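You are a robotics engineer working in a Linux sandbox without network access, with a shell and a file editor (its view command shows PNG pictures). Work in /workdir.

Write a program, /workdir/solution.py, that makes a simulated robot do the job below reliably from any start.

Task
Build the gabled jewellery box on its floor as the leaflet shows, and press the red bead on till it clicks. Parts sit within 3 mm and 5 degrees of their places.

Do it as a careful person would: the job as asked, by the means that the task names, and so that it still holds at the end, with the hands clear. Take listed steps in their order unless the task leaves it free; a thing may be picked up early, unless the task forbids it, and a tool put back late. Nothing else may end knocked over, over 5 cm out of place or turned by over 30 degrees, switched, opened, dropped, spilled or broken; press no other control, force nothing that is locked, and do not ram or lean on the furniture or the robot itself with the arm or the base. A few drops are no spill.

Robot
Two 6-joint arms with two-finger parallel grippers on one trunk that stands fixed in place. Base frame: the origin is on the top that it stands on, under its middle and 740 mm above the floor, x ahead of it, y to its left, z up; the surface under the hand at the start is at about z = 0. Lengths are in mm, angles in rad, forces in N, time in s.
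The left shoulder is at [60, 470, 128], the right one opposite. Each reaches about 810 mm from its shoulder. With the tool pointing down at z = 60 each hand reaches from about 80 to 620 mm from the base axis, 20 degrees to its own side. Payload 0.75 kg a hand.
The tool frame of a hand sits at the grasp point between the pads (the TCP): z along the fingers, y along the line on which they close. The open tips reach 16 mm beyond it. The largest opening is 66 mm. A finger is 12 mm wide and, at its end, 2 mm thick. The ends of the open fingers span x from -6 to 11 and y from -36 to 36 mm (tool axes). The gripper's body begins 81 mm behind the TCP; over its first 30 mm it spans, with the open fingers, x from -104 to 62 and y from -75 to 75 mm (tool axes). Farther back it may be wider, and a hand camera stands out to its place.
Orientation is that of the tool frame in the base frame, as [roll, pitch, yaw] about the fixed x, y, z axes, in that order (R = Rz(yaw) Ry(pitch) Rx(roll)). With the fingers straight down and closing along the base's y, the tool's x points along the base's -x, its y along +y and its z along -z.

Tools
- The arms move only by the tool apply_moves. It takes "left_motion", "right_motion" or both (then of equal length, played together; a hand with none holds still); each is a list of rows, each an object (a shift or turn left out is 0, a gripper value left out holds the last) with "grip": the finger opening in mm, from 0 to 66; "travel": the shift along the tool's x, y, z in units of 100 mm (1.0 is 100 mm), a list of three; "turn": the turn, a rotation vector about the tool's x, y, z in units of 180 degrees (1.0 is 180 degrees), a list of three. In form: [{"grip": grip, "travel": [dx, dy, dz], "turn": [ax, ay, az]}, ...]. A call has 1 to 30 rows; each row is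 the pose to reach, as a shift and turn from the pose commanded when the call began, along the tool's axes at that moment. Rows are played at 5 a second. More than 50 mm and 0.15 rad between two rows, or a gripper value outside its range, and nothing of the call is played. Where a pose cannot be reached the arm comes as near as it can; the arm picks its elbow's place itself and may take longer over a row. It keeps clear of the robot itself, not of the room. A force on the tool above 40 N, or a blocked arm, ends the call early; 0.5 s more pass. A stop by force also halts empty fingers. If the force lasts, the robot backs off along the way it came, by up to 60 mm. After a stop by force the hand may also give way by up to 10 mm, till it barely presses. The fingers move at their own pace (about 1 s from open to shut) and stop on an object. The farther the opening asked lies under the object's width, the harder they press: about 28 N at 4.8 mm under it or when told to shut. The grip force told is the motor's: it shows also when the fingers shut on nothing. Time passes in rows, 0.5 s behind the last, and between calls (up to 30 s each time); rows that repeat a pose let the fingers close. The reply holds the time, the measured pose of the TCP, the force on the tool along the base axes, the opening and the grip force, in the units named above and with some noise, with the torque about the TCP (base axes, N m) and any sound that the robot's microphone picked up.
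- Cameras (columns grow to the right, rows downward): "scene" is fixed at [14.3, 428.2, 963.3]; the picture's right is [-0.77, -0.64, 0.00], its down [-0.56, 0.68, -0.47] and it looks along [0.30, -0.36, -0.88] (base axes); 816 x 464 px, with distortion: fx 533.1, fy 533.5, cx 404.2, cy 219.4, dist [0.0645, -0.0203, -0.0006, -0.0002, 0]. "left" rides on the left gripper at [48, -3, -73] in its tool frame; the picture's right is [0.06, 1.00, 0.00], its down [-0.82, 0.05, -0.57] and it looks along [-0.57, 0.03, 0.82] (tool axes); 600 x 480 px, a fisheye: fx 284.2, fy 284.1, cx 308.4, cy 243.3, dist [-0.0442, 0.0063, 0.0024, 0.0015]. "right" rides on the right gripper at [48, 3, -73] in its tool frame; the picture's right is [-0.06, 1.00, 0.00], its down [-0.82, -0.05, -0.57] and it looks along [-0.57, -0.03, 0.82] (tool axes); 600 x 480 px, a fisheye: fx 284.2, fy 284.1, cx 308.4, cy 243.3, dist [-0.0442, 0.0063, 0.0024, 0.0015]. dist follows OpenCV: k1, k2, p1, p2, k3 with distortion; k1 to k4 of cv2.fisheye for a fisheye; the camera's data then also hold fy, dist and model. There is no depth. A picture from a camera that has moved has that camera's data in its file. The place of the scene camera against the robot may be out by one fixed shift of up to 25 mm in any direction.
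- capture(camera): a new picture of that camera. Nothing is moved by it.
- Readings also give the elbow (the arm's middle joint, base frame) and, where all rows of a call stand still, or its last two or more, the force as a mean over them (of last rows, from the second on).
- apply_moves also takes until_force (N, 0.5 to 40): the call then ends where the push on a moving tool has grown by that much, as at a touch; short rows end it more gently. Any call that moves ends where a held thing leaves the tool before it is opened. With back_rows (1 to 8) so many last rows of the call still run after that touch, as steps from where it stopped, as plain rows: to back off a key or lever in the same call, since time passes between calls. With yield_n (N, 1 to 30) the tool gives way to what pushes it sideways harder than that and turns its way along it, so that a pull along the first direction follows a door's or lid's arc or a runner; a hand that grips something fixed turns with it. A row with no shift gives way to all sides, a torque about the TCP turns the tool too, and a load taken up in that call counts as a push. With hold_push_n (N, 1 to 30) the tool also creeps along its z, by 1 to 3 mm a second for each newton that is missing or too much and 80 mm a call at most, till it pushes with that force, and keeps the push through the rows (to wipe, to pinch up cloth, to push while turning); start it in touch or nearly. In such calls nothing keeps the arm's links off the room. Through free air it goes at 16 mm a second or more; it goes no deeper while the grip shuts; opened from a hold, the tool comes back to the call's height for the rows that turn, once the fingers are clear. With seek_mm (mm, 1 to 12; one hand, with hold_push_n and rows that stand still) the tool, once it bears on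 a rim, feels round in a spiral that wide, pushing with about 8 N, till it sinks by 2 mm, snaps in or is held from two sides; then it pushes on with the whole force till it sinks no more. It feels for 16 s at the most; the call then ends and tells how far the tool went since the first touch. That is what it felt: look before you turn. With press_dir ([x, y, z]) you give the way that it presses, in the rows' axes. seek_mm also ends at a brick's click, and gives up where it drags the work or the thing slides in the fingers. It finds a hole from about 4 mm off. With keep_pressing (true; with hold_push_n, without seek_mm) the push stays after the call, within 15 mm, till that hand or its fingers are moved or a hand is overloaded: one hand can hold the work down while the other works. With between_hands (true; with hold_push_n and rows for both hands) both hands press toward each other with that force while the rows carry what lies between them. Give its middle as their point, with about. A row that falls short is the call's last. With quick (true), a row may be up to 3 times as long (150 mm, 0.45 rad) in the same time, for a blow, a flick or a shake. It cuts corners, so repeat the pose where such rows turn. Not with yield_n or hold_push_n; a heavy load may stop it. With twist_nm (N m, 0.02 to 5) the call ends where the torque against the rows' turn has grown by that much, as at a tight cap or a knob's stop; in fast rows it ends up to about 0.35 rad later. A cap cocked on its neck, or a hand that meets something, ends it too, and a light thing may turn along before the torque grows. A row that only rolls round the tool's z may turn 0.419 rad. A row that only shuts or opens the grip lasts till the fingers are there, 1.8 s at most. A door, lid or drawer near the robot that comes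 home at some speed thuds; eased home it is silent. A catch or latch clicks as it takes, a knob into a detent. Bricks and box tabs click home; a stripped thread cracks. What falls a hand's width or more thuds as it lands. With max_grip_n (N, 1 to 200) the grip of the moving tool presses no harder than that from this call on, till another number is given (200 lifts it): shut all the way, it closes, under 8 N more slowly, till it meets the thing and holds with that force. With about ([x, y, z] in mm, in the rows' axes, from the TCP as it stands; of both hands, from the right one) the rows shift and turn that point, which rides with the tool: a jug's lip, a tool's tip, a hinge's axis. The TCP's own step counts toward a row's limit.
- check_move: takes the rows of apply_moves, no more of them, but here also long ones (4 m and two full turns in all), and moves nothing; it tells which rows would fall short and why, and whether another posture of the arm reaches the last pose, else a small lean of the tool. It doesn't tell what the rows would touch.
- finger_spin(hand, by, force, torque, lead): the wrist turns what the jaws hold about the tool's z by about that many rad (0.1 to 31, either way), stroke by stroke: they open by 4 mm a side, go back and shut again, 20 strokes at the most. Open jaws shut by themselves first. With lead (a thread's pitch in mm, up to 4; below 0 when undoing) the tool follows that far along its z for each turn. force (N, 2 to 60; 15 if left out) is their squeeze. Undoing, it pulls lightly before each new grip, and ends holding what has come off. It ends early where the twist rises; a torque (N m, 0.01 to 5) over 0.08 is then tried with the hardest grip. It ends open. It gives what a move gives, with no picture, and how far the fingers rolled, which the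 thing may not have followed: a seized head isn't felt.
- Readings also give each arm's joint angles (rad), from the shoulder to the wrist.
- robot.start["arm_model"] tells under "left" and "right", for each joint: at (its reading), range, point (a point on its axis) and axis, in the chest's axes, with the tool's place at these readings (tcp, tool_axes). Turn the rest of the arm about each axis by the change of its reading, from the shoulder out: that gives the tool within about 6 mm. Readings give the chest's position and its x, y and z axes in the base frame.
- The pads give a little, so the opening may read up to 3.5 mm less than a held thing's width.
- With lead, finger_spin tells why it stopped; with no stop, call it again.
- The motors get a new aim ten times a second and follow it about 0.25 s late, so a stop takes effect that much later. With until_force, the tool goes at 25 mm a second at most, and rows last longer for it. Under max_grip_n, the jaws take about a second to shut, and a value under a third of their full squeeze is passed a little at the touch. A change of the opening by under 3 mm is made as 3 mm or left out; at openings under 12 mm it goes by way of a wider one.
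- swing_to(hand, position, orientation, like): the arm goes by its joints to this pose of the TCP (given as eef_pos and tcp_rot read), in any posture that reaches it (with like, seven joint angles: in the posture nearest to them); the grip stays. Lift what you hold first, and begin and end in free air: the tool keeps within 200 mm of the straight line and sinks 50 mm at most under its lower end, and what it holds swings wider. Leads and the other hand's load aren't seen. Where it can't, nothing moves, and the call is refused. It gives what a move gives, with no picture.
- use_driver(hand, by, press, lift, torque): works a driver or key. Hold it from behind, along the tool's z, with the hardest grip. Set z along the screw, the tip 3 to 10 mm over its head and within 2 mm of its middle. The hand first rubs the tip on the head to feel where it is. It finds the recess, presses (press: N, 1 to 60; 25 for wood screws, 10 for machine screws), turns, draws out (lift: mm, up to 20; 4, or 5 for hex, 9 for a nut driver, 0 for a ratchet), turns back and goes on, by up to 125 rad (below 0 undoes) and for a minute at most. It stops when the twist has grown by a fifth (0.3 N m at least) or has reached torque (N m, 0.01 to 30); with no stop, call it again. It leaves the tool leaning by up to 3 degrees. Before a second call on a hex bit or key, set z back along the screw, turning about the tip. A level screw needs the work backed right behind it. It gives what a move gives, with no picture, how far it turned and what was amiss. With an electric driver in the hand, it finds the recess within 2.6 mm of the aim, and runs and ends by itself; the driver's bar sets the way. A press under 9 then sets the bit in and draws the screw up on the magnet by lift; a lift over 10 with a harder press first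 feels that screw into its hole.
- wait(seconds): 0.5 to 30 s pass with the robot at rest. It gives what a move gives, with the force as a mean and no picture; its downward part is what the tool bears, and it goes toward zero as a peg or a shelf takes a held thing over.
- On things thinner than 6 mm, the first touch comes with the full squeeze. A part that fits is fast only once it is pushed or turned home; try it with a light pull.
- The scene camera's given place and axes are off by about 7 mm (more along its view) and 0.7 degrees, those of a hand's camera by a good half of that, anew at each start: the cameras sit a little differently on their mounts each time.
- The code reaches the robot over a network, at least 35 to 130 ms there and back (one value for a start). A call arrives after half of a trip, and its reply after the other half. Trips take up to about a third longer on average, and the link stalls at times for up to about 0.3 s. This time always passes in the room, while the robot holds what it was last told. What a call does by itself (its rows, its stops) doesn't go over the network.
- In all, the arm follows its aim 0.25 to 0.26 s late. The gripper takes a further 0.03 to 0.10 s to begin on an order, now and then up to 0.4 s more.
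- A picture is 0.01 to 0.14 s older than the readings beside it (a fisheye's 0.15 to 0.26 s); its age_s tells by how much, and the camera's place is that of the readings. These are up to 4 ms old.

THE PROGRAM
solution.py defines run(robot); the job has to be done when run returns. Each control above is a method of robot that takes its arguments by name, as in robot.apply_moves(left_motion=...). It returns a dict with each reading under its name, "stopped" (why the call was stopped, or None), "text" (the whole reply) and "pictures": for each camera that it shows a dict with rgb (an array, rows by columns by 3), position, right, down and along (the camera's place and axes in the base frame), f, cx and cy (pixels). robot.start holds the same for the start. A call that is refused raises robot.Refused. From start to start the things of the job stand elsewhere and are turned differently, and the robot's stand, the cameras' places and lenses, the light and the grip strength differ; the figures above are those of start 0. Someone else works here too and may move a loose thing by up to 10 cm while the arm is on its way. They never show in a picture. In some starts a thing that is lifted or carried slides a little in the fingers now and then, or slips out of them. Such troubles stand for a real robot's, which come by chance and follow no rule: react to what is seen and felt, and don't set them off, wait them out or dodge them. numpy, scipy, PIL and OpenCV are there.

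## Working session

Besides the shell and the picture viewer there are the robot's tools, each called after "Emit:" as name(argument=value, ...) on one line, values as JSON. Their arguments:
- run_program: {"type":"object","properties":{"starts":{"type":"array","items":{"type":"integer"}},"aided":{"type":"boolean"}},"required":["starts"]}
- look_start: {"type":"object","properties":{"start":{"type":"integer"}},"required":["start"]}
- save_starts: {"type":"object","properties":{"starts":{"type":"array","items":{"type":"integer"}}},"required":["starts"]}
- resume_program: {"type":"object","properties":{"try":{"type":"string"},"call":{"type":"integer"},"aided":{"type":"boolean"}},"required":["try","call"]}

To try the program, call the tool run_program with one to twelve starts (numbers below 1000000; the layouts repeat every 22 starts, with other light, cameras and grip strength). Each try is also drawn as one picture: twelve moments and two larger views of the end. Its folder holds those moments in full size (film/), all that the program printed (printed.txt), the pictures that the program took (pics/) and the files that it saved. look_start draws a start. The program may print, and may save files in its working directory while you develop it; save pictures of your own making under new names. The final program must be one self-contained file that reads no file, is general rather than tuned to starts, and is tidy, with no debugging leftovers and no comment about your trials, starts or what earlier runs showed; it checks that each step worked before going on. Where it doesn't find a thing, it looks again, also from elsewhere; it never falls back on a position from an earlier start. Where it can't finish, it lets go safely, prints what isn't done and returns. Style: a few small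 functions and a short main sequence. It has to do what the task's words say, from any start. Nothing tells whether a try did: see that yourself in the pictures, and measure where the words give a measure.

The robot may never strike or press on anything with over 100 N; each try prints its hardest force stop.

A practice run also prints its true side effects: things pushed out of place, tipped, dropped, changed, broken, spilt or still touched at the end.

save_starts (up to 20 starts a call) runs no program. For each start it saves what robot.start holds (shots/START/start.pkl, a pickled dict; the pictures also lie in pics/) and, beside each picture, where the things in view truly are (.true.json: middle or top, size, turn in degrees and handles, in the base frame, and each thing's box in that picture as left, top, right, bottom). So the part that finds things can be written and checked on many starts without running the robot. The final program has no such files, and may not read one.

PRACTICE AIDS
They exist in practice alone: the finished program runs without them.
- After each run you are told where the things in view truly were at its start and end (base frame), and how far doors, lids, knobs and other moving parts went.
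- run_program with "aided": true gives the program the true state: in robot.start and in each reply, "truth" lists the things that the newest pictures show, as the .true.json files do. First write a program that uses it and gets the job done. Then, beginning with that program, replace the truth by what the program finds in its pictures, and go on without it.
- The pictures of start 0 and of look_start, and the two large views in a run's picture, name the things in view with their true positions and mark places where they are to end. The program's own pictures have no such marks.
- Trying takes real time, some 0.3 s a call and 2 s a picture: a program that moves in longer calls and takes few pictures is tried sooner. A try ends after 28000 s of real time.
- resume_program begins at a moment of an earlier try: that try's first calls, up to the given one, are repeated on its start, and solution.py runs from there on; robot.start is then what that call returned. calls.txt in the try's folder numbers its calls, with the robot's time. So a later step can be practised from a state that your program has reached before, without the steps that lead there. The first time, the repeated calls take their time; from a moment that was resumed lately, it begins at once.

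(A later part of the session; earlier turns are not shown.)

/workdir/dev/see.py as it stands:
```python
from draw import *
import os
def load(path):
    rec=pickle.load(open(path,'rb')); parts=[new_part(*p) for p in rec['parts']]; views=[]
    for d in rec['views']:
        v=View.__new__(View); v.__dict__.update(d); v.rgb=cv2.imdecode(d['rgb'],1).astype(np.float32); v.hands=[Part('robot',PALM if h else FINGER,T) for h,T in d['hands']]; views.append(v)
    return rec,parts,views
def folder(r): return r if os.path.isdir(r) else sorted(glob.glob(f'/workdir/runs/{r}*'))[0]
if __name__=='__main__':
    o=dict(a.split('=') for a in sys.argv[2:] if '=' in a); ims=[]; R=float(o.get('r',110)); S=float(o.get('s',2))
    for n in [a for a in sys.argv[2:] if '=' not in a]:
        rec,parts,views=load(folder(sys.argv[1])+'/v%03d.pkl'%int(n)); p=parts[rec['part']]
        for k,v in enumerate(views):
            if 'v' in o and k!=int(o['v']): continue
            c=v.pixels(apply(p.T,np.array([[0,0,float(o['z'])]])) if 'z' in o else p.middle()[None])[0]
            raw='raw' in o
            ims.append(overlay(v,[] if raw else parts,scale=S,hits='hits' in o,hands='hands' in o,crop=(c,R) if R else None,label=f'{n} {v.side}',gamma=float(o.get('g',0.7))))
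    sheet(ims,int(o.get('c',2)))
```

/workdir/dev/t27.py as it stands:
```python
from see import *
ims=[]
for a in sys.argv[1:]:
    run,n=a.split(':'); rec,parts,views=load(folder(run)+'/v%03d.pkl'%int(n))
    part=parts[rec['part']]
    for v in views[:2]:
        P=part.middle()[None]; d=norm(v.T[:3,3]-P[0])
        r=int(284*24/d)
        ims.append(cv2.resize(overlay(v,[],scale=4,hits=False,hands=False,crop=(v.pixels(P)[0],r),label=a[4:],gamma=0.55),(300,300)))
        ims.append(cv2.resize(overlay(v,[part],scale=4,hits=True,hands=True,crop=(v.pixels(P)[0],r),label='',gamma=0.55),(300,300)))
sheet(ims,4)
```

Emit:
run_program(starts=[0,5,12,13])

```text
start 0: the program ran to its end; ended at 380 s after 239 calls; force stops 0; side effects: none; picture: runs/039_start0/film.png
truly, at the start (base frame, mm): grooved post middle [434.0, 312.0, 60.0], turned -90.0 degrees; grooved post middle [376.0, 312.0, 60.0], turned -90.0 degrees; grooved post middle [318.0, 312.0, 60.0], turned -90.0 degrees; grooved post middle [260.0, 312.0, 60.0], turned -90.0 degrees; long wall middle [264.0, -275.0, 50.0], turned -90.0 degrees; short wall middle [264.0, -422.0, 50.0], turned -90.0 degrees; long wall middle [206.0, -275.0, 50.0], turned -90.0 degrees; short wall middle [206.0, -422.0, 50.0], turned -90.0 degrees; ring insert middle [392.0, -269.0, 38.0], turned -17.0 degrees; eaves frame middle [412.0, 170.0, 24.0], turned -90.0 degrees; pointed gable middle [334.0, -422.0, 45.0], turned -90.0 degrees; pointed gable middle [409.0, -422.0, 45.0], turned -90.0 degrees; roof panel middle [303.0, 170.0, 25.0], turned -90.0 degrees; roof panel middle [182.0, 172.0, 25.0], turned 77.0 degrees; ridge beam middle [119.0, -194.0, 11.0], turned 105.0 degrees; ridge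 bead middle [204.0, 312.0, 20.0], turned -90.0 degrees
truly, at the end (base frame, mm): grooved post middle [434.0, 312.0, 60.0], turned -90.0 degrees; grooved post middle [376.0, 312.0, 60.0], turned -90.0 degrees; grooved post middle [318.0, 312.0, 60.0], turned -90.0 degrees; grooved post middle [260.0, 312.0, 60.0], turned -90.0 degrees; long wall middle [264.0, -275.0, 50.0], turned -90.0 degrees; short wall middle [264.0, -422.0, 50.0], turned -90.0 degrees; long wall middle [206.0, -275.0, 50.0], turned -90.0 degrees; short wall middle [206.0, -422.0, 50.0], turned -90.0 degrees; ring insert middle [392.0, -269.0, 38.0], turned -17.0 degrees; eaves frame middle [412.0, 170.0, 24.0], turned -90.0 degrees; pointed gable middle [334.0, -422.0, 45.0], turned -90.0 degrees; pointed gable middle [409.0, -422.0, 45.0], turned -90.0 degrees; roof panel middle [303.0, 170.0, 25.0], turned -90.0 degrees; roof panel middle [182.0, 172.0, 25.0], turned 77.0 degrees; ridge beam middle [119.0, -196.0, 11.0], turned 105.0 degrees; ridge bead middle [119.0, -196.0, 19.0], turned 155.0 degrees
bead: stopped in row 3 (right hand): the held thing left the tool; the commanded pose is now the measured one
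clicked 157;

start 5: the program ran to its end; ended at 354 s after 225 calls; force stops 0; side effects: none; picture: runs/039_start5/film.png
truly, at the start (base frame, mm): grooved post middle [434.0, 312.0, 60.0], turned -90.0 degrees; grooved post middle [376.0, 312.0, 60.0], turned -90.0 degrees; grooved post middle [318.0, 312.0, 60.0], turned -90.0 degrees; grooved post middle [260.0, 312.0, 60.0], turned -90.0 degrees; long wall middle [264.0, -275.0, 50.0], turned -90.0 degrees; short wall middle [264.0, -422.0, 50.0], turned -90.0 degrees; long wall middle [206.0, -275.0, 50.0], turned -90.0 degrees; short wall middle [206.0, -422.0, 50.0], turned -90.0 degrees; ring insert middle [394.0, -281.0, 38.0], turned 28.0 degrees; eaves frame middle [412.0, 170.0, 24.0], turned -90.0 degrees; pointed gable middle [334.0, -422.0, 45.0], turned -90.0 degrees; pointed gable middle [409.0, -422.0, 45.0], turned -90.0 degrees; roof panel middle [303.0, 170.0, 25.0], turned -90.0 degrees; roof panel middle [154.0, 212.0, 22.0], turned -118.0 degrees; ridge beam middle [186.0, -6.0, 23.0], turned -29.0 degrees; ridge bead middle [219.0, 339.0, 20.0], turned -80.0 degrees
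truly, at the end (base frame, mm): grooved post middle [434.0, 312.0, 60.0], turned -90.0 degrees; grooved post middle [376.0, 312.0, 60.0], turned -90.0 degrees; grooved post middle [318.0, 312.0, 60.0], turned -90.0 degrees; grooved post middle [260.0, 312.0, 60.0], turned -90.0 degrees; long wall middle [264.0, -275.0, 50.0], turned -90.0 degrees; short wall middle [264.0, -422.0, 50.0], turned -90.0 degrees; long wall middle [206.0, -275.0, 50.0], turned -90.0 degrees; short wall middle [206.0, -422.0, 50.0], turned -90.0 degrees; ring insert middle [394.0, -281.0, 38.0], turned 28.0 degrees; eaves frame middle [412.0, 170.0, 24.0], turned -90.0 degrees; pointed gable middle [334.0, -422.0, 45.0], turned -90.0 degrees; pointed gable middle [409.0, -422.0, 45.0], turned -90.0 degrees; roof panel middle [303.0, 170.0, 25.0], turned -90.0 degrees; roof panel middle [153.0, 212.0, 22.0], turned -118.0 degrees; ridge beam middle [188.0, -5.0, 23.0], turned -29.0 degrees; ridge bead middle [188.0, -5.0, 31.0], turned -96.0 degrees
clicked 139;

start 12: the program ran to its end; ended at 890 s after 563 calls; force stops 0; side effects: jewel knob is still touched; picture: runs/039_start12/film.png
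truly, at the start (base frame, mm): grooved post middle [484.0, 312.0, 60.0], turned -90.0 degrees; grooved post middle [426.0, 312.0, 60.0], turned -90.0 degrees; grooved post middle [368.0, 312.0, 60.0], turned -90.0 degrees; grooved post middle [310.0, 312.0, 60.0], turned -90.0 degrees; long wall middle [314.0, -275.0, 50.0], turned -90.0 degrees; short wall middle [314.0, -422.0, 50.0], turned -90.0 degrees; long wall middle [256.0, -275.0, 50.0], turned -90.0 degrees; short wall middle [256.0, -422.0, 50.0], turned -90.0 degrees; ring insert middle [423.0, -275.0, 38.0], turned 29.0 degrees; eaves frame middle [462.0, 170.0, 24.0], turned -90.0 degrees; pointed gable middle [384.0, -422.0, 45.0], turned -90.0 degrees; pointed gable middle [459.0, -422.0, 45.0], turned -90.0 degrees; roof panel middle [353.0, 170.0, 25.0], turned -90.0 degrees; roof panel middle [262.0, 59.0, 25.0], turned -88.0 degrees; ridge beam middle [203.0, -40.0, 11.0], turned -90.0 degrees; ridge bead middle [181.0, 232.0, 8.0], turned -76.0 degrees
truly, at the end (base frame, mm): grooved post middle [484.0, 312.0, 60.0], turned -90.0 degrees; grooved post middle [426.0, 312.0, 60.0], turned -90.0 degrees; grooved post middle [368.0, 312.0, 60.0], turned -90.0 degrees; grooved post middle [310.0, 312.0, 60.0], turned -90.0 degrees; long wall middle [314.0, -275.0, 50.0], turned -90.0 degrees; short wall middle [314.0, -422.0, 50.0], turned -90.0 degrees; long wall middle [256.0, -275.0, 50.0], turned -90.0 degrees; short wall middle [256.0, -422.0, 50.0], turned -90.0 degrees; ring insert middle [423.0, -275.0, 38.0], turned 29.0 degrees; eaves frame middle [462.0, 170.0, 24.0], turned -90.0 degrees; pointed gable middle [384.0, -422.0, 45.0], turned -90.0 degrees; pointed gable middle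 [459.0, -422.0, 45.0], turned -90.0 degrees; roof panel middle [353.0, 170.0, 25.0], turned -90.0 degrees; roof panel middle [262.0, 59.0, 25.0], turned -88.0 degrees; ridge beam middle [172.0, -25.0, 9.0], turned -91.0 degrees; ridge bead middle [207.0, -37.0, 57.0], turned 106.0 degrees
bead: the bead is out of reach
bead: the bead is out of reach
bead: the bead is not where it was
bead: the bead is not where it was
bead: the bead is not where it was
bead: the bead is out of reach
bead: the bead is not where it was
bead: the bead is out of reach
FAILED 562 ValueError('<<run_path>.Part object at 0x7f5179d8ca70> is not in list')

start 13: the program ran to its end; ended at 361 s after 228 calls; force stops 0; side effects: none; picture: runs/039_start13/film.png
truly, at the start (base frame, mm): grooved post middle [434.0, 312.0, 60.0], turned -90.0 degrees; grooved post middle [376.0, 312.0, 60.0], turned -90.0 degrees; grooved post middle [318.0, 312.0, 60.0], turned -90.0 degrees; grooved post middle [260.0, 312.0, 60.0], turned -90.0 degrees; long wall middle [264.0, -275.0, 50.0], turned -90.0 degrees; short wall middle [264.0, -422.0, 50.0], turned -90.0 degrees; long wall middle [206.0, -275.0, 50.0], turned -90.0 degrees; short wall middle [206.0, -422.0, 50.0], turned -90.0 degrees; ring insert middle [416.0, -275.0, 38.0], turned -90.0 degrees; eaves frame middle [412.0, 170.0, 24.0], turned -90.0 degrees; pointed gable middle [334.0, -422.0, 45.0], turned -90.0 degrees; pointed gable middle [409.0, -422.0, 45.0], turned -90.0 degrees; roof panel middle [303.0, 170.0, 25.0], turned -90.0 degrees; roof panel middle [215.0, 170.0, 25.0], turned -90.0 degrees; ridge beam middle [140.0, -35.0, 11.0], turned 76.0 degrees; ridge bead middle [112.0, 123.0, 8.0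], turned -144.0 degrees
truly, at the end (base frame, mm): grooved post middle [434.0, 312.0, 60.0], turned -90.0 degrees; grooved post middle [376.0, 312.0, 60.0], turned -90.0 degrees; grooved post middle [318.0, 312.0, 60.0], turned -90.0 degrees; grooved post middle [260.0, 312.0, 60.0], turned -90.0 degrees; long wall middle [264.0, -275.0, 50.0], turned -90.0 degrees; short wall middle [264.0, -422.0, 50.0], turned -90.0 degrees; long wall middle [206.0, -275.0, 50.0], turned -90.0 degrees; short wall middle [206.0, -422.0, 50.0], turned -90.0 degrees; ring insert middle [416.0, -275.0, 38.0], turned -90.0 degrees; eaves frame middle [412.0, 170.0, 24.0], turned -90.0 degrees; pointed gable middle [334.0, -422.0, 45.0], turned -90.0 degrees; pointed gable middle [409.0, -422.0, 45.0], turned -90.0 degrees; roof panel middle [303.0, 170.0, 25.0], turned -90.0 degrees; roof panel middle [215.0, 170.0, 25.0], turned -90.0 degrees; ridge beam middle [143.0, -31.0, 11.0], turned 76.0 degrees; ridge bead middle [143.0, -31.0, 19.0], turned -131.0 degrees
clicked 141;
```

```bash
cd /workdir; for s in 0 5 13; do echo "== $s"; SKIP="grip|watch" W=160 dev/lg 039_start$s | tail -n +3 | grep -v "found" | awk '/PLAN press/{p=1} p||/PLAN|TROUBLE|q[0-9-]/' | head -90; done
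```

```text
== 0
58 v002 INSPECT q0.85 [-220.4 -124.0 11.0] up [0.01 -0.00 1.00] gain [15878 15830] cpu 143
74 v003 INSPECT q0.72 [-135.1 382.1 21.3] up [-0.01 0.00 1.00] gain [766] cpu 153
74 PLAN seat bead left from [-135 382 21] az4 t31 pad [0 0 12]  -> [-220 -124 21] az-104 t30 cost 1.69 cpu 153
80 v004 q0.73 d0.7/0.5  0.81/0.7
91 v005 q0.65 d0.5/1.0 [-2.8 -0.5 28.9][-0.9 0.4 -0.2] 0.77/0.5 0.87/0.6
95 v006 q0.58 d0.3/0.1 [1.5 -1.8 19.6][-0.7 -0.1 -0.2] 0.80/0.7 0.87/0.5
99 v007 q0.42 d0.3/0.1 [-0.3 -0.5 3.3][-0.8 -0.2 -0.2] 0.62/0.6 0.82/0.3
103 v008 q0.38 d0.1/0.1 [-0.7 0.0 -5.4][-0.8 0.0 0.0] 0.60/0.7 0.83/0.5
107 v009 q0.18 d0.5/0.4 [-0.3 -0.4 -8.6][-0.9 -0.1 -0.0] 0.55/0.3 0.80/0.2
112 v010 q0.61 d1.2/0.4 [0.0 -0.2 -8.1][0.4 -0.2 0.0] 0.75/1.0 0.87/0.4
124 v011 q0.54 d0.7/0.4 [0.0 -0.3 -8.3][-0.3 0.3 -0.0] 0.84/0.6 0.83/0.4 0.84/0.1
124 PLAN press bead right from [-220 -124 21] az120 t15 pad [1 -2 22]  -> [-220 -124 21] az120 t15 cost 0.23 cpu 162
128 v012 q0.42 d0.3/0.2 [-0.2 -0.4 -8.4][-0.3 0.4 15.0] 0.76/0.5
129 slide r miss [0.8 0.6 -0.4][-0.1 0.1 -0.1] F [-0 2 3] gap 9.1
130 slide r miss [0.4 0.9 0.7][0.4 -0.0 -0.0] F [0 0 4] gap 9.3
132 bear 3 F [1 2 4] moved [-0.1 0.0 -0.2][0.0 0.0 -0.0] gap 9.3 False
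134 bear 6 F [2 2 4] moved [-0.2 -0.2 -0.2][0.0 0.0 -0.0] gap 9.3 False
136 bear 10 F [-1 0 11] moved [0.5 -0.1 -0.3][0.1 -0.3 0.4] gap 9.0 False
138 bear 14 F [0 -1 10] moved [-0.0 -0.5 -0.3][-0.1 -0.0 -0.2] gap 9.3 False
140 >> wait None heard: snap
140 bear 18 F [0 0 16] moved [0.7 -0.2 -1.1][-0.1 0.1 -0.0] gap 9.7 True
142 bear 6.0 F [1 1 6] moved [-0.1 -0.1 0.1][-0.2 0.0 -0.3] gap 9.8 True
144 bear 1 F [1 2 3] moved [-0.0 -0.1 0.1][0.1 -0.1 -0.0] gap 9.7 True
145 >> apply_moves stopped in row 3 (right hand): the held thing left the tool; the commanded pose is now the measured one right joints allow a turn about the t
145 TROUBLE Trouble('stopped in row 3 (right hand): the held thing left the tool; the commanded pose is now the  moved <- play <- follow <- slide <- back_off <-
157 v013 q0.52 d0.4/0.2 [0.2 0.2 -9.1][0.2 0.0 0.0] 0.84/0.4 0.82/0.2 0.72/0.5
157 VARIANT 9 20
167 v014 q0.59 d0.6/0.3 [-0.2 0.2 -9.3][-0.3 0.2 -0.0] 0.88/0.4 0.77/0.8 0.82/0.6
171 v015 q0.45 d0.4/0.0 [-0.2 -0.2 -9.3][-0.1 0.4 15.0] 0.71/0.9
172 slide r miss [-0.7 0.6 -0.1][0.5 0.1 0.1] F [0 1 2] gap 9.9
173 slide r miss [-0.5 0.1 0.4][-0.0 0.1 -0.0] F [0 1 4] gap 10.0
175 bear 3 F [-1 -0 5] moved [0.2 0.1 -0.4][0.1 -0.1 0.0] gap 10.1 True
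177 bear 6 F [-2 1 3] moved [-0.0 -0.2 -0.1][-0.0 0.0 -0.0] gap 10.1 False
179 bear 10 F [-0 1 14] moved [-0.0 0.1 -0.5][0.0 -0.0 -0.0] gap 10.4 False
181 bear 14 F [1 -1 12] moved [0.0 0.0 0.0][0.0 0.0 0.0] gap 10.4 False
183 bear 18 F [0 1 15] moved [-0.0 -0.1 -0.0][-0.0 -0.1 -0.1] gap 10.4 False
185 bear 22 F [0 -2 21] moved [0.0 0.0 0.0][0.0 0.0 0.0] gap 10.4 False
187 bear 25 F [0 1 25] moved [0.0 -0.0 -0.0][-0.1 0.1 -0.0] gap 10.4 False
189 bear 28 F [-1 2 31] moved [0.1 0.0 -0.0][0.0 -0.0 0.0] gap 10.6 False
191 bear 31 F [1 -0 30] moved [-0.1 0.0 -0.1][-0.0 0.0 -0.0] gap 10.6 False
193 bear 10.333333333333334 F [-0 -1 10] moved [-0.1 0.1 -0.0][-0.1 -0.0 0.2] gap 10.7 False
195 bear 1 F [-1 -0 4] moved [0.2 0.0 0.1][0.0 0.1 0.1] gap 10.8 False
196 slide r miss [-1.0 1.2 -0.1][0.3 0.1 -0.4] F [0 -0 -3] gap 9.9
196 VARIANT 0 15
206 v016 q0.49 d1.5/0.2 [-0.1 0.3 -9.5][-0.1 0.1 -0.0] 0.85/0.3 0.80/0.5 0.79/0.8
210 v017 q0.48 d0.5/0.1 [-0.0 -0.3 -9.6][-0.1 0.5 15.0] 0.81/0.5
211 slide r miss [-0.9 -0.5 -0.6][0.2 0.2 0.5] F [-0 1 2] gap 0.0
212 slide r miss [0.2 0.1 1.3][-0.2 -0.2 -0.2] F [-1 0 11] gap 0.0
214 bear 3 F [0 1 1] moved [0.6 0.4 0.1][0.1 -0.2 0.2] gap 0.0 False
216 bear 6 F [-1 -1 3] moved [0.1 0.1 -0.1][0.0 -0.0 0.0] gap 0.0 False
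218 bear 10 F [-0 -2 13] moved [0.0 -0.0 -0.0][-0.0 0.0 -0.1] gap 0.0 False
220 bear 14 F [0 1 18] moved [0.1 0.1 -0.0][-0.0 -0.0 -0.1] gap 0.0 False
222 bear 18 F [-1 -1 16] moved [-0.0 0.0 0.0][0.1 -0.0 0.0] gap 0.0 False
224 bear 22 F [1 -0 19] moved [0.0 -0.1 -0.0][-0.0 -0.0 -0.0] gap 0.0 False
226 bear 25 F [0 1 26] moved [0.1 0.0 -0.0][0.0 -0.0 0.0] gap 0.0 False
228 bear 28 F [-1 1 30] moved [0.0 0.0 -0.1][0.0 0.0 -0.1] gap 0.0 False
230 bear 31 F [1 -0 28] moved [-0.1 0.0 0.0][0.1 0.1 -0.3] gap 0.0 False
232 bear 10.333333333333334 F [-1 1 14] moved [-0.2 0.1 -0.0][-0.0 0.0 -0.1] gap 0.0 False
234 bear 1 F [0 -1 0] moved [0.0 -0.0 0.1][-0.1 0.0 0.0] gap 0.0 False
235 slide r miss [-0.2 0.8 1.7][0.4 0.1 -0.3] F [1 -1 -4] gap 0.0
== 5
58 v002 INSPECT q0.87 [-153.0 63.9 23.0] up [0.01 0.00 1.00] gain [15506 15298] cpu 142
71 v003 INSPECT q0.62 [-120.0 409.1 20.7] up [-0.01 0.00 1.00] gain [572] cpu 154
71 PLAN seat bead left from [-120 409 21] az-11 t5 pad [0 0 13]  -> [-153 64 33] az-23 t5 cost 0.34 cpu 155
79 v004 q0.81 d0.3/0.4  0.73/0.4
89 v005 q0.43 d0.7/0.6 [-2.4 -1.9 29.0][0.0 0.4 -0.1] 0.75/0.5 0.86/0.5
93 v006 q0.47 d0.4/0.0 [2.9 -4.2 18.2][-1.0 -0.1 -0.1] 0.79/0.9 0.85/0.4
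97 v007 q0.43 d0.1/0.0 [-0.1 -0.2 11.8][-0.1 0.0 0.1] 0.75/0.7 0.84/0.2
101 v008 q0.44 d0.3/0.0 [-0.0 -0.1 2.8][-0.1 0.0 0.2] 0.74/0.6 0.82/0.3
105 v009 q0.49 d0.6/2.2 [-1.0 0.7 -4.7][0.9 2.0 0.1] 0.74/0.8 0.82/0.3
109 v010 q0.36 d0.2/0.9 [-0.8 0.0 -8.8][0.3 1.2 0.2] 0.73/0.8 0.83/0.2
114 v011 q0.67 d0.4/0.3 [-0.4 -0.1 -8.8][0.1 0.3 0.0] 0.82/0.6 0.84/0.1
126 v012 q0.71 d0.9/0.3 [-0.3 -0.4 -8.5][-0.2 -0.2 0.0] 0.82/0.3 0.85/0.6 0.84/0.3
126 PLAN press bead right from [-153 63 33] az75 t15 pad [-0 -2 22]  -> [-153 63 33] az75 t15 cost 0.26 cpu 161
130 v013 q0.57 d0.1/0.2 [-0.3 -0.4 -8.6][-0.6 0.3 -1.3] 0.87/0.5
131 slide r miss [0.0 1.5 -0.4][0.2 -0.0 -0.0] F [1 1 3] gap 9.7
132 slide r miss [-0.3 -0.6 0.2][0.2 -0.1 -0.1] F [1 1 2] gap 9.7
133 >> apply_moves None right joints allow a turn about the tool's z of: [2.967, -2.967] | heard: snap
134 bear 3 F [-0 0 2] moved [-0.1 -0.8 -2.2][-0.4 0.1 -0.1] gap 10.1 True
136 bear 1.0 F [1 1 3] moved [0.2 0.5 -0.0][0.1 -0.1 0.0] gap 10.1 True
138 bear 1 F [1 -1 0] moved [0.3 1.0 1.3][0.3 -0.1 -0.0] gap 7.9 True
139 slide r miss [0.4 0.2 1.1][-0.0 -0.1 -0.3] F [-0 1 -3] gap 7.9
139 VARIANT 9 20
149 v014 q0.66 d1.9/0.4 [-0.4 0.1 -9.2][0.1 -0.4 -0.0] 0.85/0.3 0.84/0.7 0.80/0.4
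154 v015 q0.62 d0.3/0.1 [-0.6 0.3 -9.2][-0.4 0.3 -1.3] 0.80/0.8
155 slide l miss [-1.2 -1.3 0.5][-0.1 0.0 -0.1] F [-1 -1 3] gap 8.6
156 slide l miss [-0.1 0.1 0.5][-0.3 0.1 -0.1] F [0 -1 4] gap 8.6
158 bear 3 F [-1 2 0] moved [0.8 0.9 -1.1][0.3 -0.0 0.2] gap 8.6 False
160 bear 6 F [-1 -1 8] moved [0.0 -0.4 -0.5][-0.1 0.1 -0.0] gap 9.0 False
162 bear 10 F [0 -1 11] moved [0.0 -0.4 -0.2][-0.2 -0.0 -0.1] gap 9.0 False
164 bear 14 F [-0 1 13] moved [-0.2 0.5 -0.3][0.1 -0.0 0.2] gap 9.4 False
166 bear 18 F [1 1 16] moved [-0.2 0.1 -0.3][0.1 0.1 -0.1] gap 9.4 False
168 bear 22 F [-0 0 21] moved [-0.3 1.1 -0.6][0.3 0.1 0.2] gap 10.1 False
170 bear 25 F [-1 3 27] moved [-0.1 -0.1 -0.1][0.0 0.0 -0.1] gap 10.1 False
172 bear 28 F [1 1 27] moved [-0.1 0.1 -0.1][0.1 0.1 0.1] gap 10.1 False
174 bear 31 F [0 -1 33] moved [0.0 0.0 -0.1][-0.0 -0.2 0.2] gap 10.1 False
176 bear 10.333333333333334 F [-1 2 11] moved [0.3 0.1 0.3][0.0 -0.0 -0.2] gap 10.1 False
178 bear 1 F [1 -2 5] moved [0.4 -0.4 0.7][-0.1 -0.2 -0.0] gap 10.1 False
179 slide l miss [-1.0 0.8 0.5][-0.1 0.3 0.0] F [-0 0 -4] gap 8.6
179 VARIANT 0 15
191 v016 q0.67 d1.0/0.3 [-0.6 -0.0 -9.4][-0.1 -0.3 -0.0] 0.83/0.7 0.84/0.6 0.80/0.5
196 v017 q0.43 d0.6/0.1 [-0.1 0.3 -9.4][-0.4 0.2 -1.3] 0.84/0.6
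197 slide l miss [0.8 0.1 0.0][0.0 -0.2 -0.3] F [-0 -1 2] gap 0.0
198 slide l miss [1.1 0.0 0.6][0.1 -0.2 0.0] F [1 -1 2] gap 0.0
200 bear 3 F [1 -1 6] moved [-0.1 -0.4 -0.5][-0.2 0.0 0.1] gap 0.0 False
202 bear 6 F [-0 0 5] moved [-0.1 -0.0 0.0][-0.1 0.3 0.3] gap 0.0 False
204 bear 10 F [1 -0 10] moved [0.4 -0.1 -0.1][-0.0 -0.1 0.0] gap 0.0 False
206 bear 14 F [-1 2 12] moved [-0.0 0.2 -0.1][0.1 -0.0 -0.1] gap 0.0 False
208 bear 18 F [0 1 19] moved [0.0 0.0 -0.1][-0.1 0.0 0.1] gap 0.0 False
210 bear 22 F [-0 1 22] moved [0.2 0.3 0.0][0.1 -0.0 -0.1] gap 0.0 False
212 bear 25 F [0 -2 27] moved [-0.1 -0.1 -0.1][0.0 -0.0 0.0] gap 0.0 False
214 bear 28 F [0 -2 27] moved [0.1 -0.1 -0.0][-0.1 -0.1 0.0] gap 0.0 False
216 bear 31 F [-1 2 29] moved [-0.0 0.1 0.0][0.0 0.1 0.1] gap 0.0 False
218 bear 10.333333333333334 F [1 -4 14] moved [0.1 -0.3 0.2][-0.1 0.0 0.2] gap 0.0 False
220 bear 1 F [1 -2 -0] moved [0.1 -0.6 0.4][-0.2 0.0 0.2] gap 0.0 False
221 slide l miss [-0.0 0.5 0.4][0.2 -0.2 -0.4] F [0 0 -5] gap 0.0
== 13
58 v002 INSPECT q0.88 [-199.2 35.4 10.7] up [-0.01 0.00 1.00] gain [14734 14594] cpu 143
69 v003 INSPECT q0.64 [-226.8 194.1 8.9] up [-0.00 -0.00 1.00] gain [699] cpu 151
69 PLAN seat bead left from [-227 194 9] az-45 t0 pad [0 0 12]  -> [-199 35 20] az157 t0 cost 0.39 cpu 151
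73 v004 q0.53 d0.6/0.1  0.69/0.7
84 v005 q0.45 d0.4/0.3 [-2.4 -2.4 28.7][-0.3 -0.2 -0.4] 0.77/0.4 0.84/0.6
88 v006 q0.41 d0.1/0.0 [3.2 -3.0 19.4][-0.8 -0.1 0.4] 0.76/0.5 0.84/0.5
92 v007 q0.34 d0.2/0.0 [-1.1 -0.2 2.9][-0.8 -0.1 0.2] 0.67/0.4 0.76/0.4
96 v008 q0.35 d0.2/0.0 [-0.2 0.2 2.2][-0.7 -0.1 0.2] 0.63/0.5 0.80/0.5
100 v009 q0.49 d0.2/0.2 [-0.1 -0.0 -3.3][-0.8 0.2 0.1] 0.65/0.5 0.79/0.3
104 v010 q0.41 d0.7/0.5 [-0.3 -0.7 -8.0][-1.2 0.6 0.2] 0.62/0.5 0.80/0.3
109 v011 q0.73 d0.7/0.3 [0.1 -0.4 -8.5][-0.3 0.0 0.0] 0.79/0.5 0.86/0.4
123 v012 q0.63 d0.9/0.2 [-0.1 -0.4 -8.4][-0.1 -0.2 0.1] 0.88/0.8 0.79/0.4 0.88/0.7
123 PLAN press bead right from [-200 35 21] az105 t15 pad [0 -2 22]  -> [-200 35 21] az105 t15 cost 0.31 cpu 159
128 v013 q0.47 d0.3/0.1 [-0.1 -0.7 -8.4][-0.2 -0.4 14.3] 0.72/0.5
129 slide r miss [-1.2 0.8 -0.3][-0.3 0.2 0.2] F [-0 0 2] gap 9.0
130 slide r miss [0.4 0.5 0.8][0.1 -0.2 0.0] F [0 1 4] gap 9.0
132 bear 3 F [0 1 4] moved [0.1 0.0 -0.3][0.0 -0.1 0.0] gap 9.2 False
134 bear 6 F [1 3 8] moved [-0.2 0.3 -0.2][0.2 -0.1 -0.1] gap 9.5 False
135 >> apply_moves None right joints allow a turn about the tool's z of: [3.665, -2.443] | heard: snap
136 bear 10 F [-0 -1 10] moved [-0.1 -0.8 0.3][-0.1 0.2 -0.1] gap 7.8 True
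138 bear 3.3333333333333335 F [1 -1 0] moved [0.8 0.7 0.2][0.2 -0.1 -0.0] gap 8.1 True
140 bear 1 F [-1 0 4] moved [0.3 -0.2 -0.2][-0.0 0.1 -0.1] gap 8.1 True
141 slide r miss [1.5 -1.0 0.5][-0.1 -0.3 -0.2] F [-1 0 -4] gap 8.1
141 VARIANT 9 20
154 v014 q0.66 d3.7/0.4 [-0.5 -0.6 -9.7][0.1 -0.4 -0.1] 0.86/0.3 0.82/0.3 0.87/0.8
159 v015 q0.55 d0.9/0.3 [0.0 0.3 -9.7][0.1 -0.7 14.3] 0.81/0.2
160 slide l miss [-0.4 -1.2 -0.6][-0.2 0.2 -0.3] F [-0 -1 2] gap 9.8
161 slide l miss [0.8 0.2 0.7][-0.0 -0.2 -0.0] F [-0 -1 2] gap 9.8
163 bear 3 F [2 -2 6] moved [-0.2 -0.5 -0.7][-0.2 0.1 0.2] gap 9.8 False
165 bear 6 F [-0 -0 5] moved [0.1 0.1 -0.0][-0.1 0.1 -0.0] gap 10.1 False
167 bear 10 F [0 0 7] moved [0.3 0.5 -0.6][0.2 -0.2 -0.1] gap 10.4 False
169 bear 14 F [-1 3 14] moved [0.0 0.2 -0.4][0.1 0.0 -0.0] gap 10.9 False
171 bear 18 F [2 -3 19] moved [-0.0 0.0 -0.2][-0.1 -0.1 0.0] gap 10.9 False
173 bear 22 F [-0 -2 22] moved [0.1 0.1 -0.1][0.0 0.0 -0.0] gap 11.2 False
175 bear 25 F [-2 1 24] moved [0.0 0.1 -0.1][0.0 0.0 -0.1] gap 11.2 False
177 bear 28 F [1 -0 31] moved [-0.1 -0.1 -0.1][0.0 -0.1 -0.0] gap 11.2 False
179 bear 31 F [-1 2 30] moved [0.0 0.0 0.0][0.0 0.0 0.0] gap 11.2 False
181 bear 10.333333333333334 F [0 3 8] moved [0.0 0.4 0.3][0.2 0.1 0.0] gap 11.2 False
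183 bear 1 F [0 1 3] moved [-0.1 0.2 -0.0][0.0 0.0 -0.0] gap 10.9 False
184 slide l miss [1.2 0.1 0.2][0.1 -0.3 -0.1] F [0 1 -3] gap 9.8
184 VARIANT 0 15
197 v016 q0.61 d1.0/0.3 [0.0 -0.2 -9.8][-0.0 -0.3 -0.0] 0.84/0.4 0.86/0.2 0.83/0.9
202 v017 q0.42 d0.6/0.2 [-0.2 0.4 -9.8][-0.3 -0.5 14.3] 0.79/0.2
203 slide r miss [-1.0 0.2 -0.2][0.4 -0.0 -0.1] F [0 1 1] gap 0.0
204 slide r miss [-0.5 0.8 1.6][-0.1 0.1 -0.1] F [-0 -1 7] gap 0.0
206 bear 3 F [-0 -0 4] moved [0.4 0.9 0.1][0.3 -0.1 -0.1] gap 0.0 True
208 bear 6 F [-1 2 7] moved [0.1 0.2 -0.0][0.2 -0.0 -0.0] gap 0.0 False
210 bear 10 F [-1 -1 6] moved [-0.2 -0.2 -0.0][-0.1 0.1 0.1] gap 0.0 False
212 bear 14 F [3 2 16] moved [-0.0 0.1 -0.1][0.0 0.0 0.0] gap 0.0 False
214 bear 18 F [-2 -2 15] moved [0.1 -0.1 -0.1][-0.2 -0.0 0.2] gap 0.0 False
216 bear 22 F [1 2 22] moved [-0.1 -0.0 0.0][0.0 -0.0 0.0] gap 0.0 False
218 bear 25 F [1 -0 28] moved [-0.0 0.1 -0.1][0.0 0.1 0.0] gap 0.0 False
220 bear 28 F [1 3 29] moved [0.1 -0.0 -0.0][0.0 0.0 0.0] gap 0.0 False
222 bear 31 F [-2 -3 27] moved [-0.1 -0.1 0.0][0.0 -0.2 0.1] gap 0.0 False
224 bear 10.333333333333334 F [0 2 15] moved [0.2 0.1 0.2][0.0 0.1 -0.3] gap 0.0 False
226 bear 1 F [-1 0 0] moved [0.2 0.1 0.3][-0.0 -0.0 -0.0] gap 0.0 False
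227 slide r miss [-0.1 -0.1 0.0][0.3 -0.1 -0.0] F [0 -0 -3] gap 0.0
```

```bash
cd /workdir && SKIP="watch|slide" W=190 dev/lg 039_start12 | tail -n +2 | head -90
```

```text
46 found 1 frame[73 240 24][0.0 -0.0 1.0] insert[34 -205 38][0.0 -0.0 1.0] panel[-127 129 25][0.0 0.0 1.0] panel[-36 240 25][0.0 -0.0 1.0] beam[-186 30 11][0.0 -0.0 1.0] bead[-209 303 10][-0
47 grip r 66 gap 66.0 moved [0.9 -0.2 3.5][0.0 -0.7 0.0]
56 v002 INSPECT q0.80 [-186.1 29.9 10.8] up [0.01 -0.00 1.00] gain [16459 16433] cpu 143
56 STEP 0 bead
58 grip l 66 gap 66.0 moved [0.0 0.0 0.0][0.0 0.0 0.0]
68 v003 INSPECT q0.74 [-207.7 302.5 8.0] up [-1.00 -0.00 0.00] gain [749] cpu 152
68 PLAN hold bead left from [-208 303 8] az-37 t0 pad [0 0 8]   cost 3.28 cpu 157
69 grip l 28.0 gap 27.9 moved [0.3 1.0 -0.6][-0.1 -0.1 -0.0]
72 v004 q0.55 d0.4/0.0  0.57/0.7
75 grip l 0 gap 14.6 moved [-0.3 1.0 0.1][0.2 -0.0 -0.1]
77 grip r 66 gap 66.0 moved [-0.1 -0.1 -0.0][0.0 -0.1 0.0]
82 v005 q0.25 d0.6/0.4  0.72/0.3 0.35/0.2
82 EXAMINED pad [0 -0 8] change 0.6/0.4
82 TROUBLE Lost('the bead is out of reach') plan [-164 76 276] [-98 38 300]
83 grip l 0 gap 14.3 moved [-0.2 -0.5 0.4][-0.1 -0.0 -0.1]
85 grip r 66 gap 66.0 moved [-0.1 -1.4 -0.0][-0.4 0.1 -0.6]
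90 v006 q0.13 d0.8/0.0  0.65/0.2 0.68/0.2
90 EXAMINED pad [0 -0 7] change 0.8/0.0
90 TROUBLE Lost('the bead is out of reach') plan [-142 82 247] [-173 -14 307]
91 grip l 0 gap 14.3 moved [0.0 0.4 0.1][0.0 -0.0 0.0]
93 grip r 66 gap 66.0 moved [-0.3 -0.1 1.0][0.0 0.1 -0.0]
98 v007 q-1.00 d0.0/0.0  0.69/0.3 0.74/0.4
98 TROUBLE Lost('the bead is not where it was') locate <- locate <- measure <- examine <- make_sure [-142 56 239] [-163 -13 330]
99 grip l 0 gap 14.3 moved [0.1 0.4 0.1][0.0 -0.0 0.0]
101 grip r 66 gap 66.0 moved [-1.0 -0.8 -0.3][-0.0 0.3 -0.3]
106 v008 q0.18 d11.4/96.0  0.74/0.1 0.65/0.4
106 EXAMINED pad [2 0 9] change 2.3/96.0
106 PLAN put down bead left from hand pad [2 0 9]  -> [-80 125 20] az-161 t7 cost 1.73 cpu 171
111 v009 q0.50 d0.7/4.8  0.78/0.1 0.74/0.8
114 grip l 28.0 gap 28.2 moved [-0.0 -0.8 -0.8][-0.1 -0.2 0.0]
117 v010 q0.46 d1.0/0.2  0.79/0.2
117 PLAN seat bead left from [-80 124 20] az-12 t0 pad [0 0 12]  -> [-186 30 20] az172 t0 cost 0.46 cpu 173
118 grip l 28.0 gap 28.6 moved [-0.3 -0.7 0.6][-0.0 -0.1 -0.0]
121 v011 q0.50 d0.9/0.1  0.76/0.1
124 grip l 0 gap 14.3 moved [-0.1 -0.6 -0.7][-0.2 0.1 0.0]
130 v012 q0.43 d0.9/0.2 [-4.8 -2.3 29.8][-0.1 0.3 -0.5] 0.81/0.3 0.79/0.2
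134 v013 q0.47 d0.4/0.0 [5.3 -1.8 19.2][-0.8 0.0 0.7] 0.81/0.4 0.74/0.3
138 v014 q0.46 d0.1/0.0 [0.2 -0.2 10.6][0.2 -0.1 -0.2] 0.81/0.4 0.78/0.2
142 v015 q0.49 d0.4/0.0 [-0.6 0.3 3.1][0.1 -0.1 -0.3] 0.82/0.4 0.74/0.3
143 sink [-0.0 -0.0 -8.1] F [0 -0 8]
146 v016 q0.47 d0.4/0.1 [-0.7 0.0 1.4][-0.2 -0.1 -0.3] 0.82/0.4 0.75/0.2
147 stir [0.6 0.6 -0.5] F [-0 -1 8]
150 v017 q0.49 d0.6/0.4 [-0.6 0.5 1.3][-0.4 0.3 -0.2] 0.75/0.4 0.73/0.3
151 stir [0.4 0.2 -0.5] F [0 -2 8]
154 v018 q0.55 d1.1/0.1 [-0.3 0.9 1.9][-0.5 0.1 -0.2] 0.83/0.5 0.73/0.3
155 stir [0.1 -0.2 -0.5] F [-1 4 7]
158 v019 q0.48 d0.7/0.2 [-0.2 1.0 2.2][-0.4 0.4 -0.2] 0.82/0.5 0.73/0.3
162 v020 q0.39 d0.3/0.5 [1.0 2.9 6.0][0.2 1.1 -0.4] 0.76/0.8 0.73/0.2
166 v021 q0.42 d0.2/0.0 [-1.0 0.4 3.6][-0.1 0.2 0.4] 0.80/0.6 0.72/0.3
170 v022 q0.45 d0.2/0.0 [-0.3 -0.5 4.3][-0.1 0.2 0.3] 0.81/0.5 0.73/0.2
171 sink [-0.0 -0.0 -9.3] F [2 -4 13]
174 v023 q0.54 d0.4/1.9 [-0.2 -0.9 3.2][-0.6 1.9 0.3] 0.83/0.7 0.71/0.4
175 stir [0.0 1.6 -0.5] F [1 1 10]
178 v024 q0.58 d0.7/2.6 [-0.2 -0.7 3.7][-1.0 4.4 0.4] 0.83/0.7 0.72/0.6
179 stir [0.1 1.4 -0.5] F [0 -2 11]
182 v025 q0.57 d0.4/0.6 [-0.4 -0.5 3.7][-1.2 4.8 0.2] 0.81/0.6 0.72/0.5
183 stir [0.2 1.2 -0.5] F [-0 -2 10]
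186 v026 q0.61 d0.8/0.2 [-0.2 -0.3 4.0][-1.0 5.0 0.2] 0.81/0.4 0.72/0.5
190 v027 q0.52 d0.4/0.2 [0.9 -1.5 6.9][-0.0 5.2 0.1] 0.83/0.4 0.69/0.3
194 v028 q0.56 d0.2/0.0 [1.3 -0.4 4.7][-0.1 -0.1 0.0] 0.81/0.5 0.71/0.3
195 sink [-0.0 -0.0 -9.7] F [1 -1 14]
198 v029 q0.60 d0.6/2.7 [1.3 -1.0 4.5][-1.0 2.2 0.0] 0.81/0.6 0.71/0.3
199 stir [-1.5 1.6 -0.5] F [-0 0 13]
202 v030 q0.60 d0.5/2.2 [0.9 -1.1 4.3][-1.5 4.1 0.2] 0.81/0.5 0.70/0.4
203 stir [-1.0 1.7 -0.5] F [1 -1 13]
206 v031 q0.47 d0.3/1.5 [0.5 -0.8 4.2][-1.6 5.5 0.3] 0.80/0.4 0.71/0.4
207 stir [-0.7 1.4 -0.5] F [2 -2 11]
210 v032 q0.40 d0.2/0.3 [0.5 -0.5 4.1][-1.9 5.2 0.2] 0.78/0.5 0.72/0.4
214 v033 q0.34 d0.6/0.6 [1.1 -3.0 3.6][-0.3 6.5 -0.0] 0.79/0.4 0.74/0.5
218 v034 q0.38 d0.2/0.1 [-2.0 -1.2 4.1][-0.2 -0.0 -0.1] 0.78/0.9 0.77/0.8
222 v035 q0.39 d0.2/0.1 [-0.7 -0.3 3.9][-0.1 0.1 0.0] 0.79/1.2 0.76/0.7
223 sink [-0.0 -0.0 -8.9] F [1 -1 13]
226 v036 q0.40 d0.2/0.1 [-0.8 -1.0 3.4][-0.9 -0.3 -0.0] 0.79/0.6 0.77/0.3
227 stir [0.7 1.6 -0.5] F [0 -3 12]
230 v037 q0.38 d0.5/0.8 [-0.6 -1.0 3.7][-1.4 -1.3 -0.2] 0.80/0.7 0.76/0.3
231 stir [0.4 1.7 -0.5] F [-1 -1 10]
234 v038 q0.39 d0.7/1.1 [-0.3 -0.8 4.4][-1.6 -2.3 -0.1] 0.83/0.8 0.77/0.5
235 stir [0.1 1.5 -0.5] F [-0 -0 11]
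238 v039 q0.40 d0.6/0.8 [-0.0 -0.8 4.9][-1.8 -3.1 -0.3] 0.80/1.2 0.76/0.7
242 v040 q0.36 d0.6/0.6 [-0.0 -2.1 4.4][-0.0 -1.8 -0.1] 0.78/1.2 0.76/1.2
246 v041 q0.33 d0.3/0.0 [1.1 -2.1 4.2][-0.2 -0.9 0.1] 0.76/2.0 0.75/1.5
250 v042 q0.30 d0.4/0.0 [-0.3 -1.8 4.3][-0.2 -0.9 0.1] 0.63/1.5 0.69/0.3
254 v043 q0.33 d3.0/7.3 [-1.6 8.2 2.2][4.6 4.6 -0.2] 0.61/1.0 0.68/0.3
258 v044 q0.40 d0.5/0.0 [0.2 -8.5 8.6][0.1 0.3 -0.1] 0.60/1.0 0.68/0.3
262 v045 q0.39 d0.3/0.0 [-0.0 1.0 9.8][0.1 0.3 -0.2] 0.59/1.1 0.69/0.3
266 v046 q0.42 d0.5/0.2 [-0.2 9.0 3.8][0.4 0.2 -0.0] 0.60/0.9 0.69/0.3
270 v047 q0.38 d0.4/0.0 [0.1 -7.8 8.8][0.4 0.1 -0.1] 0.59/1.2 0.69/0.3
274 v048 q0.38 d0.5/0.0 [-0.8 -0.9 12.2][0.2 0.2 -0.1] 0.54/1.8 0.69/0.3
278 v049 q0.42 d0.5/0.1 [0.2 -0.6 4.4][0.1 0.0 -0.1] 0.78/1.7 0.76/1.6
279 sink [-0.0 -0.0 -9.4] F [0 -0 10]
```

View /workdir/runs/039_start12/film.png

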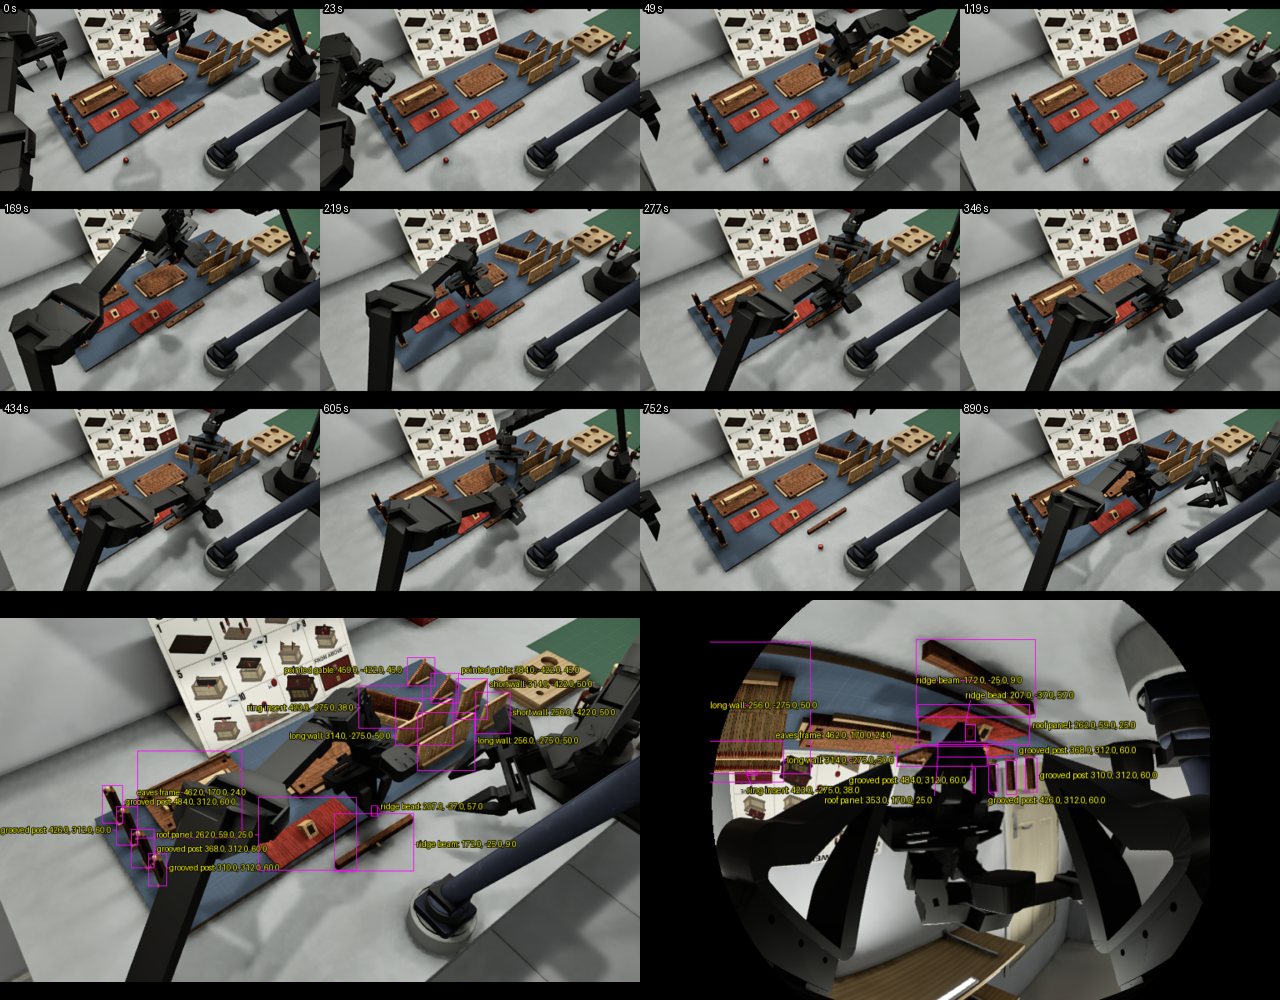

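```bash
cd /workdir/dev && export OMP_NUM_THREADS=1; python t27.py 039_start12:5 039_start12:6 039_start12:8 039_start12:15
```

```text
(no output)
```

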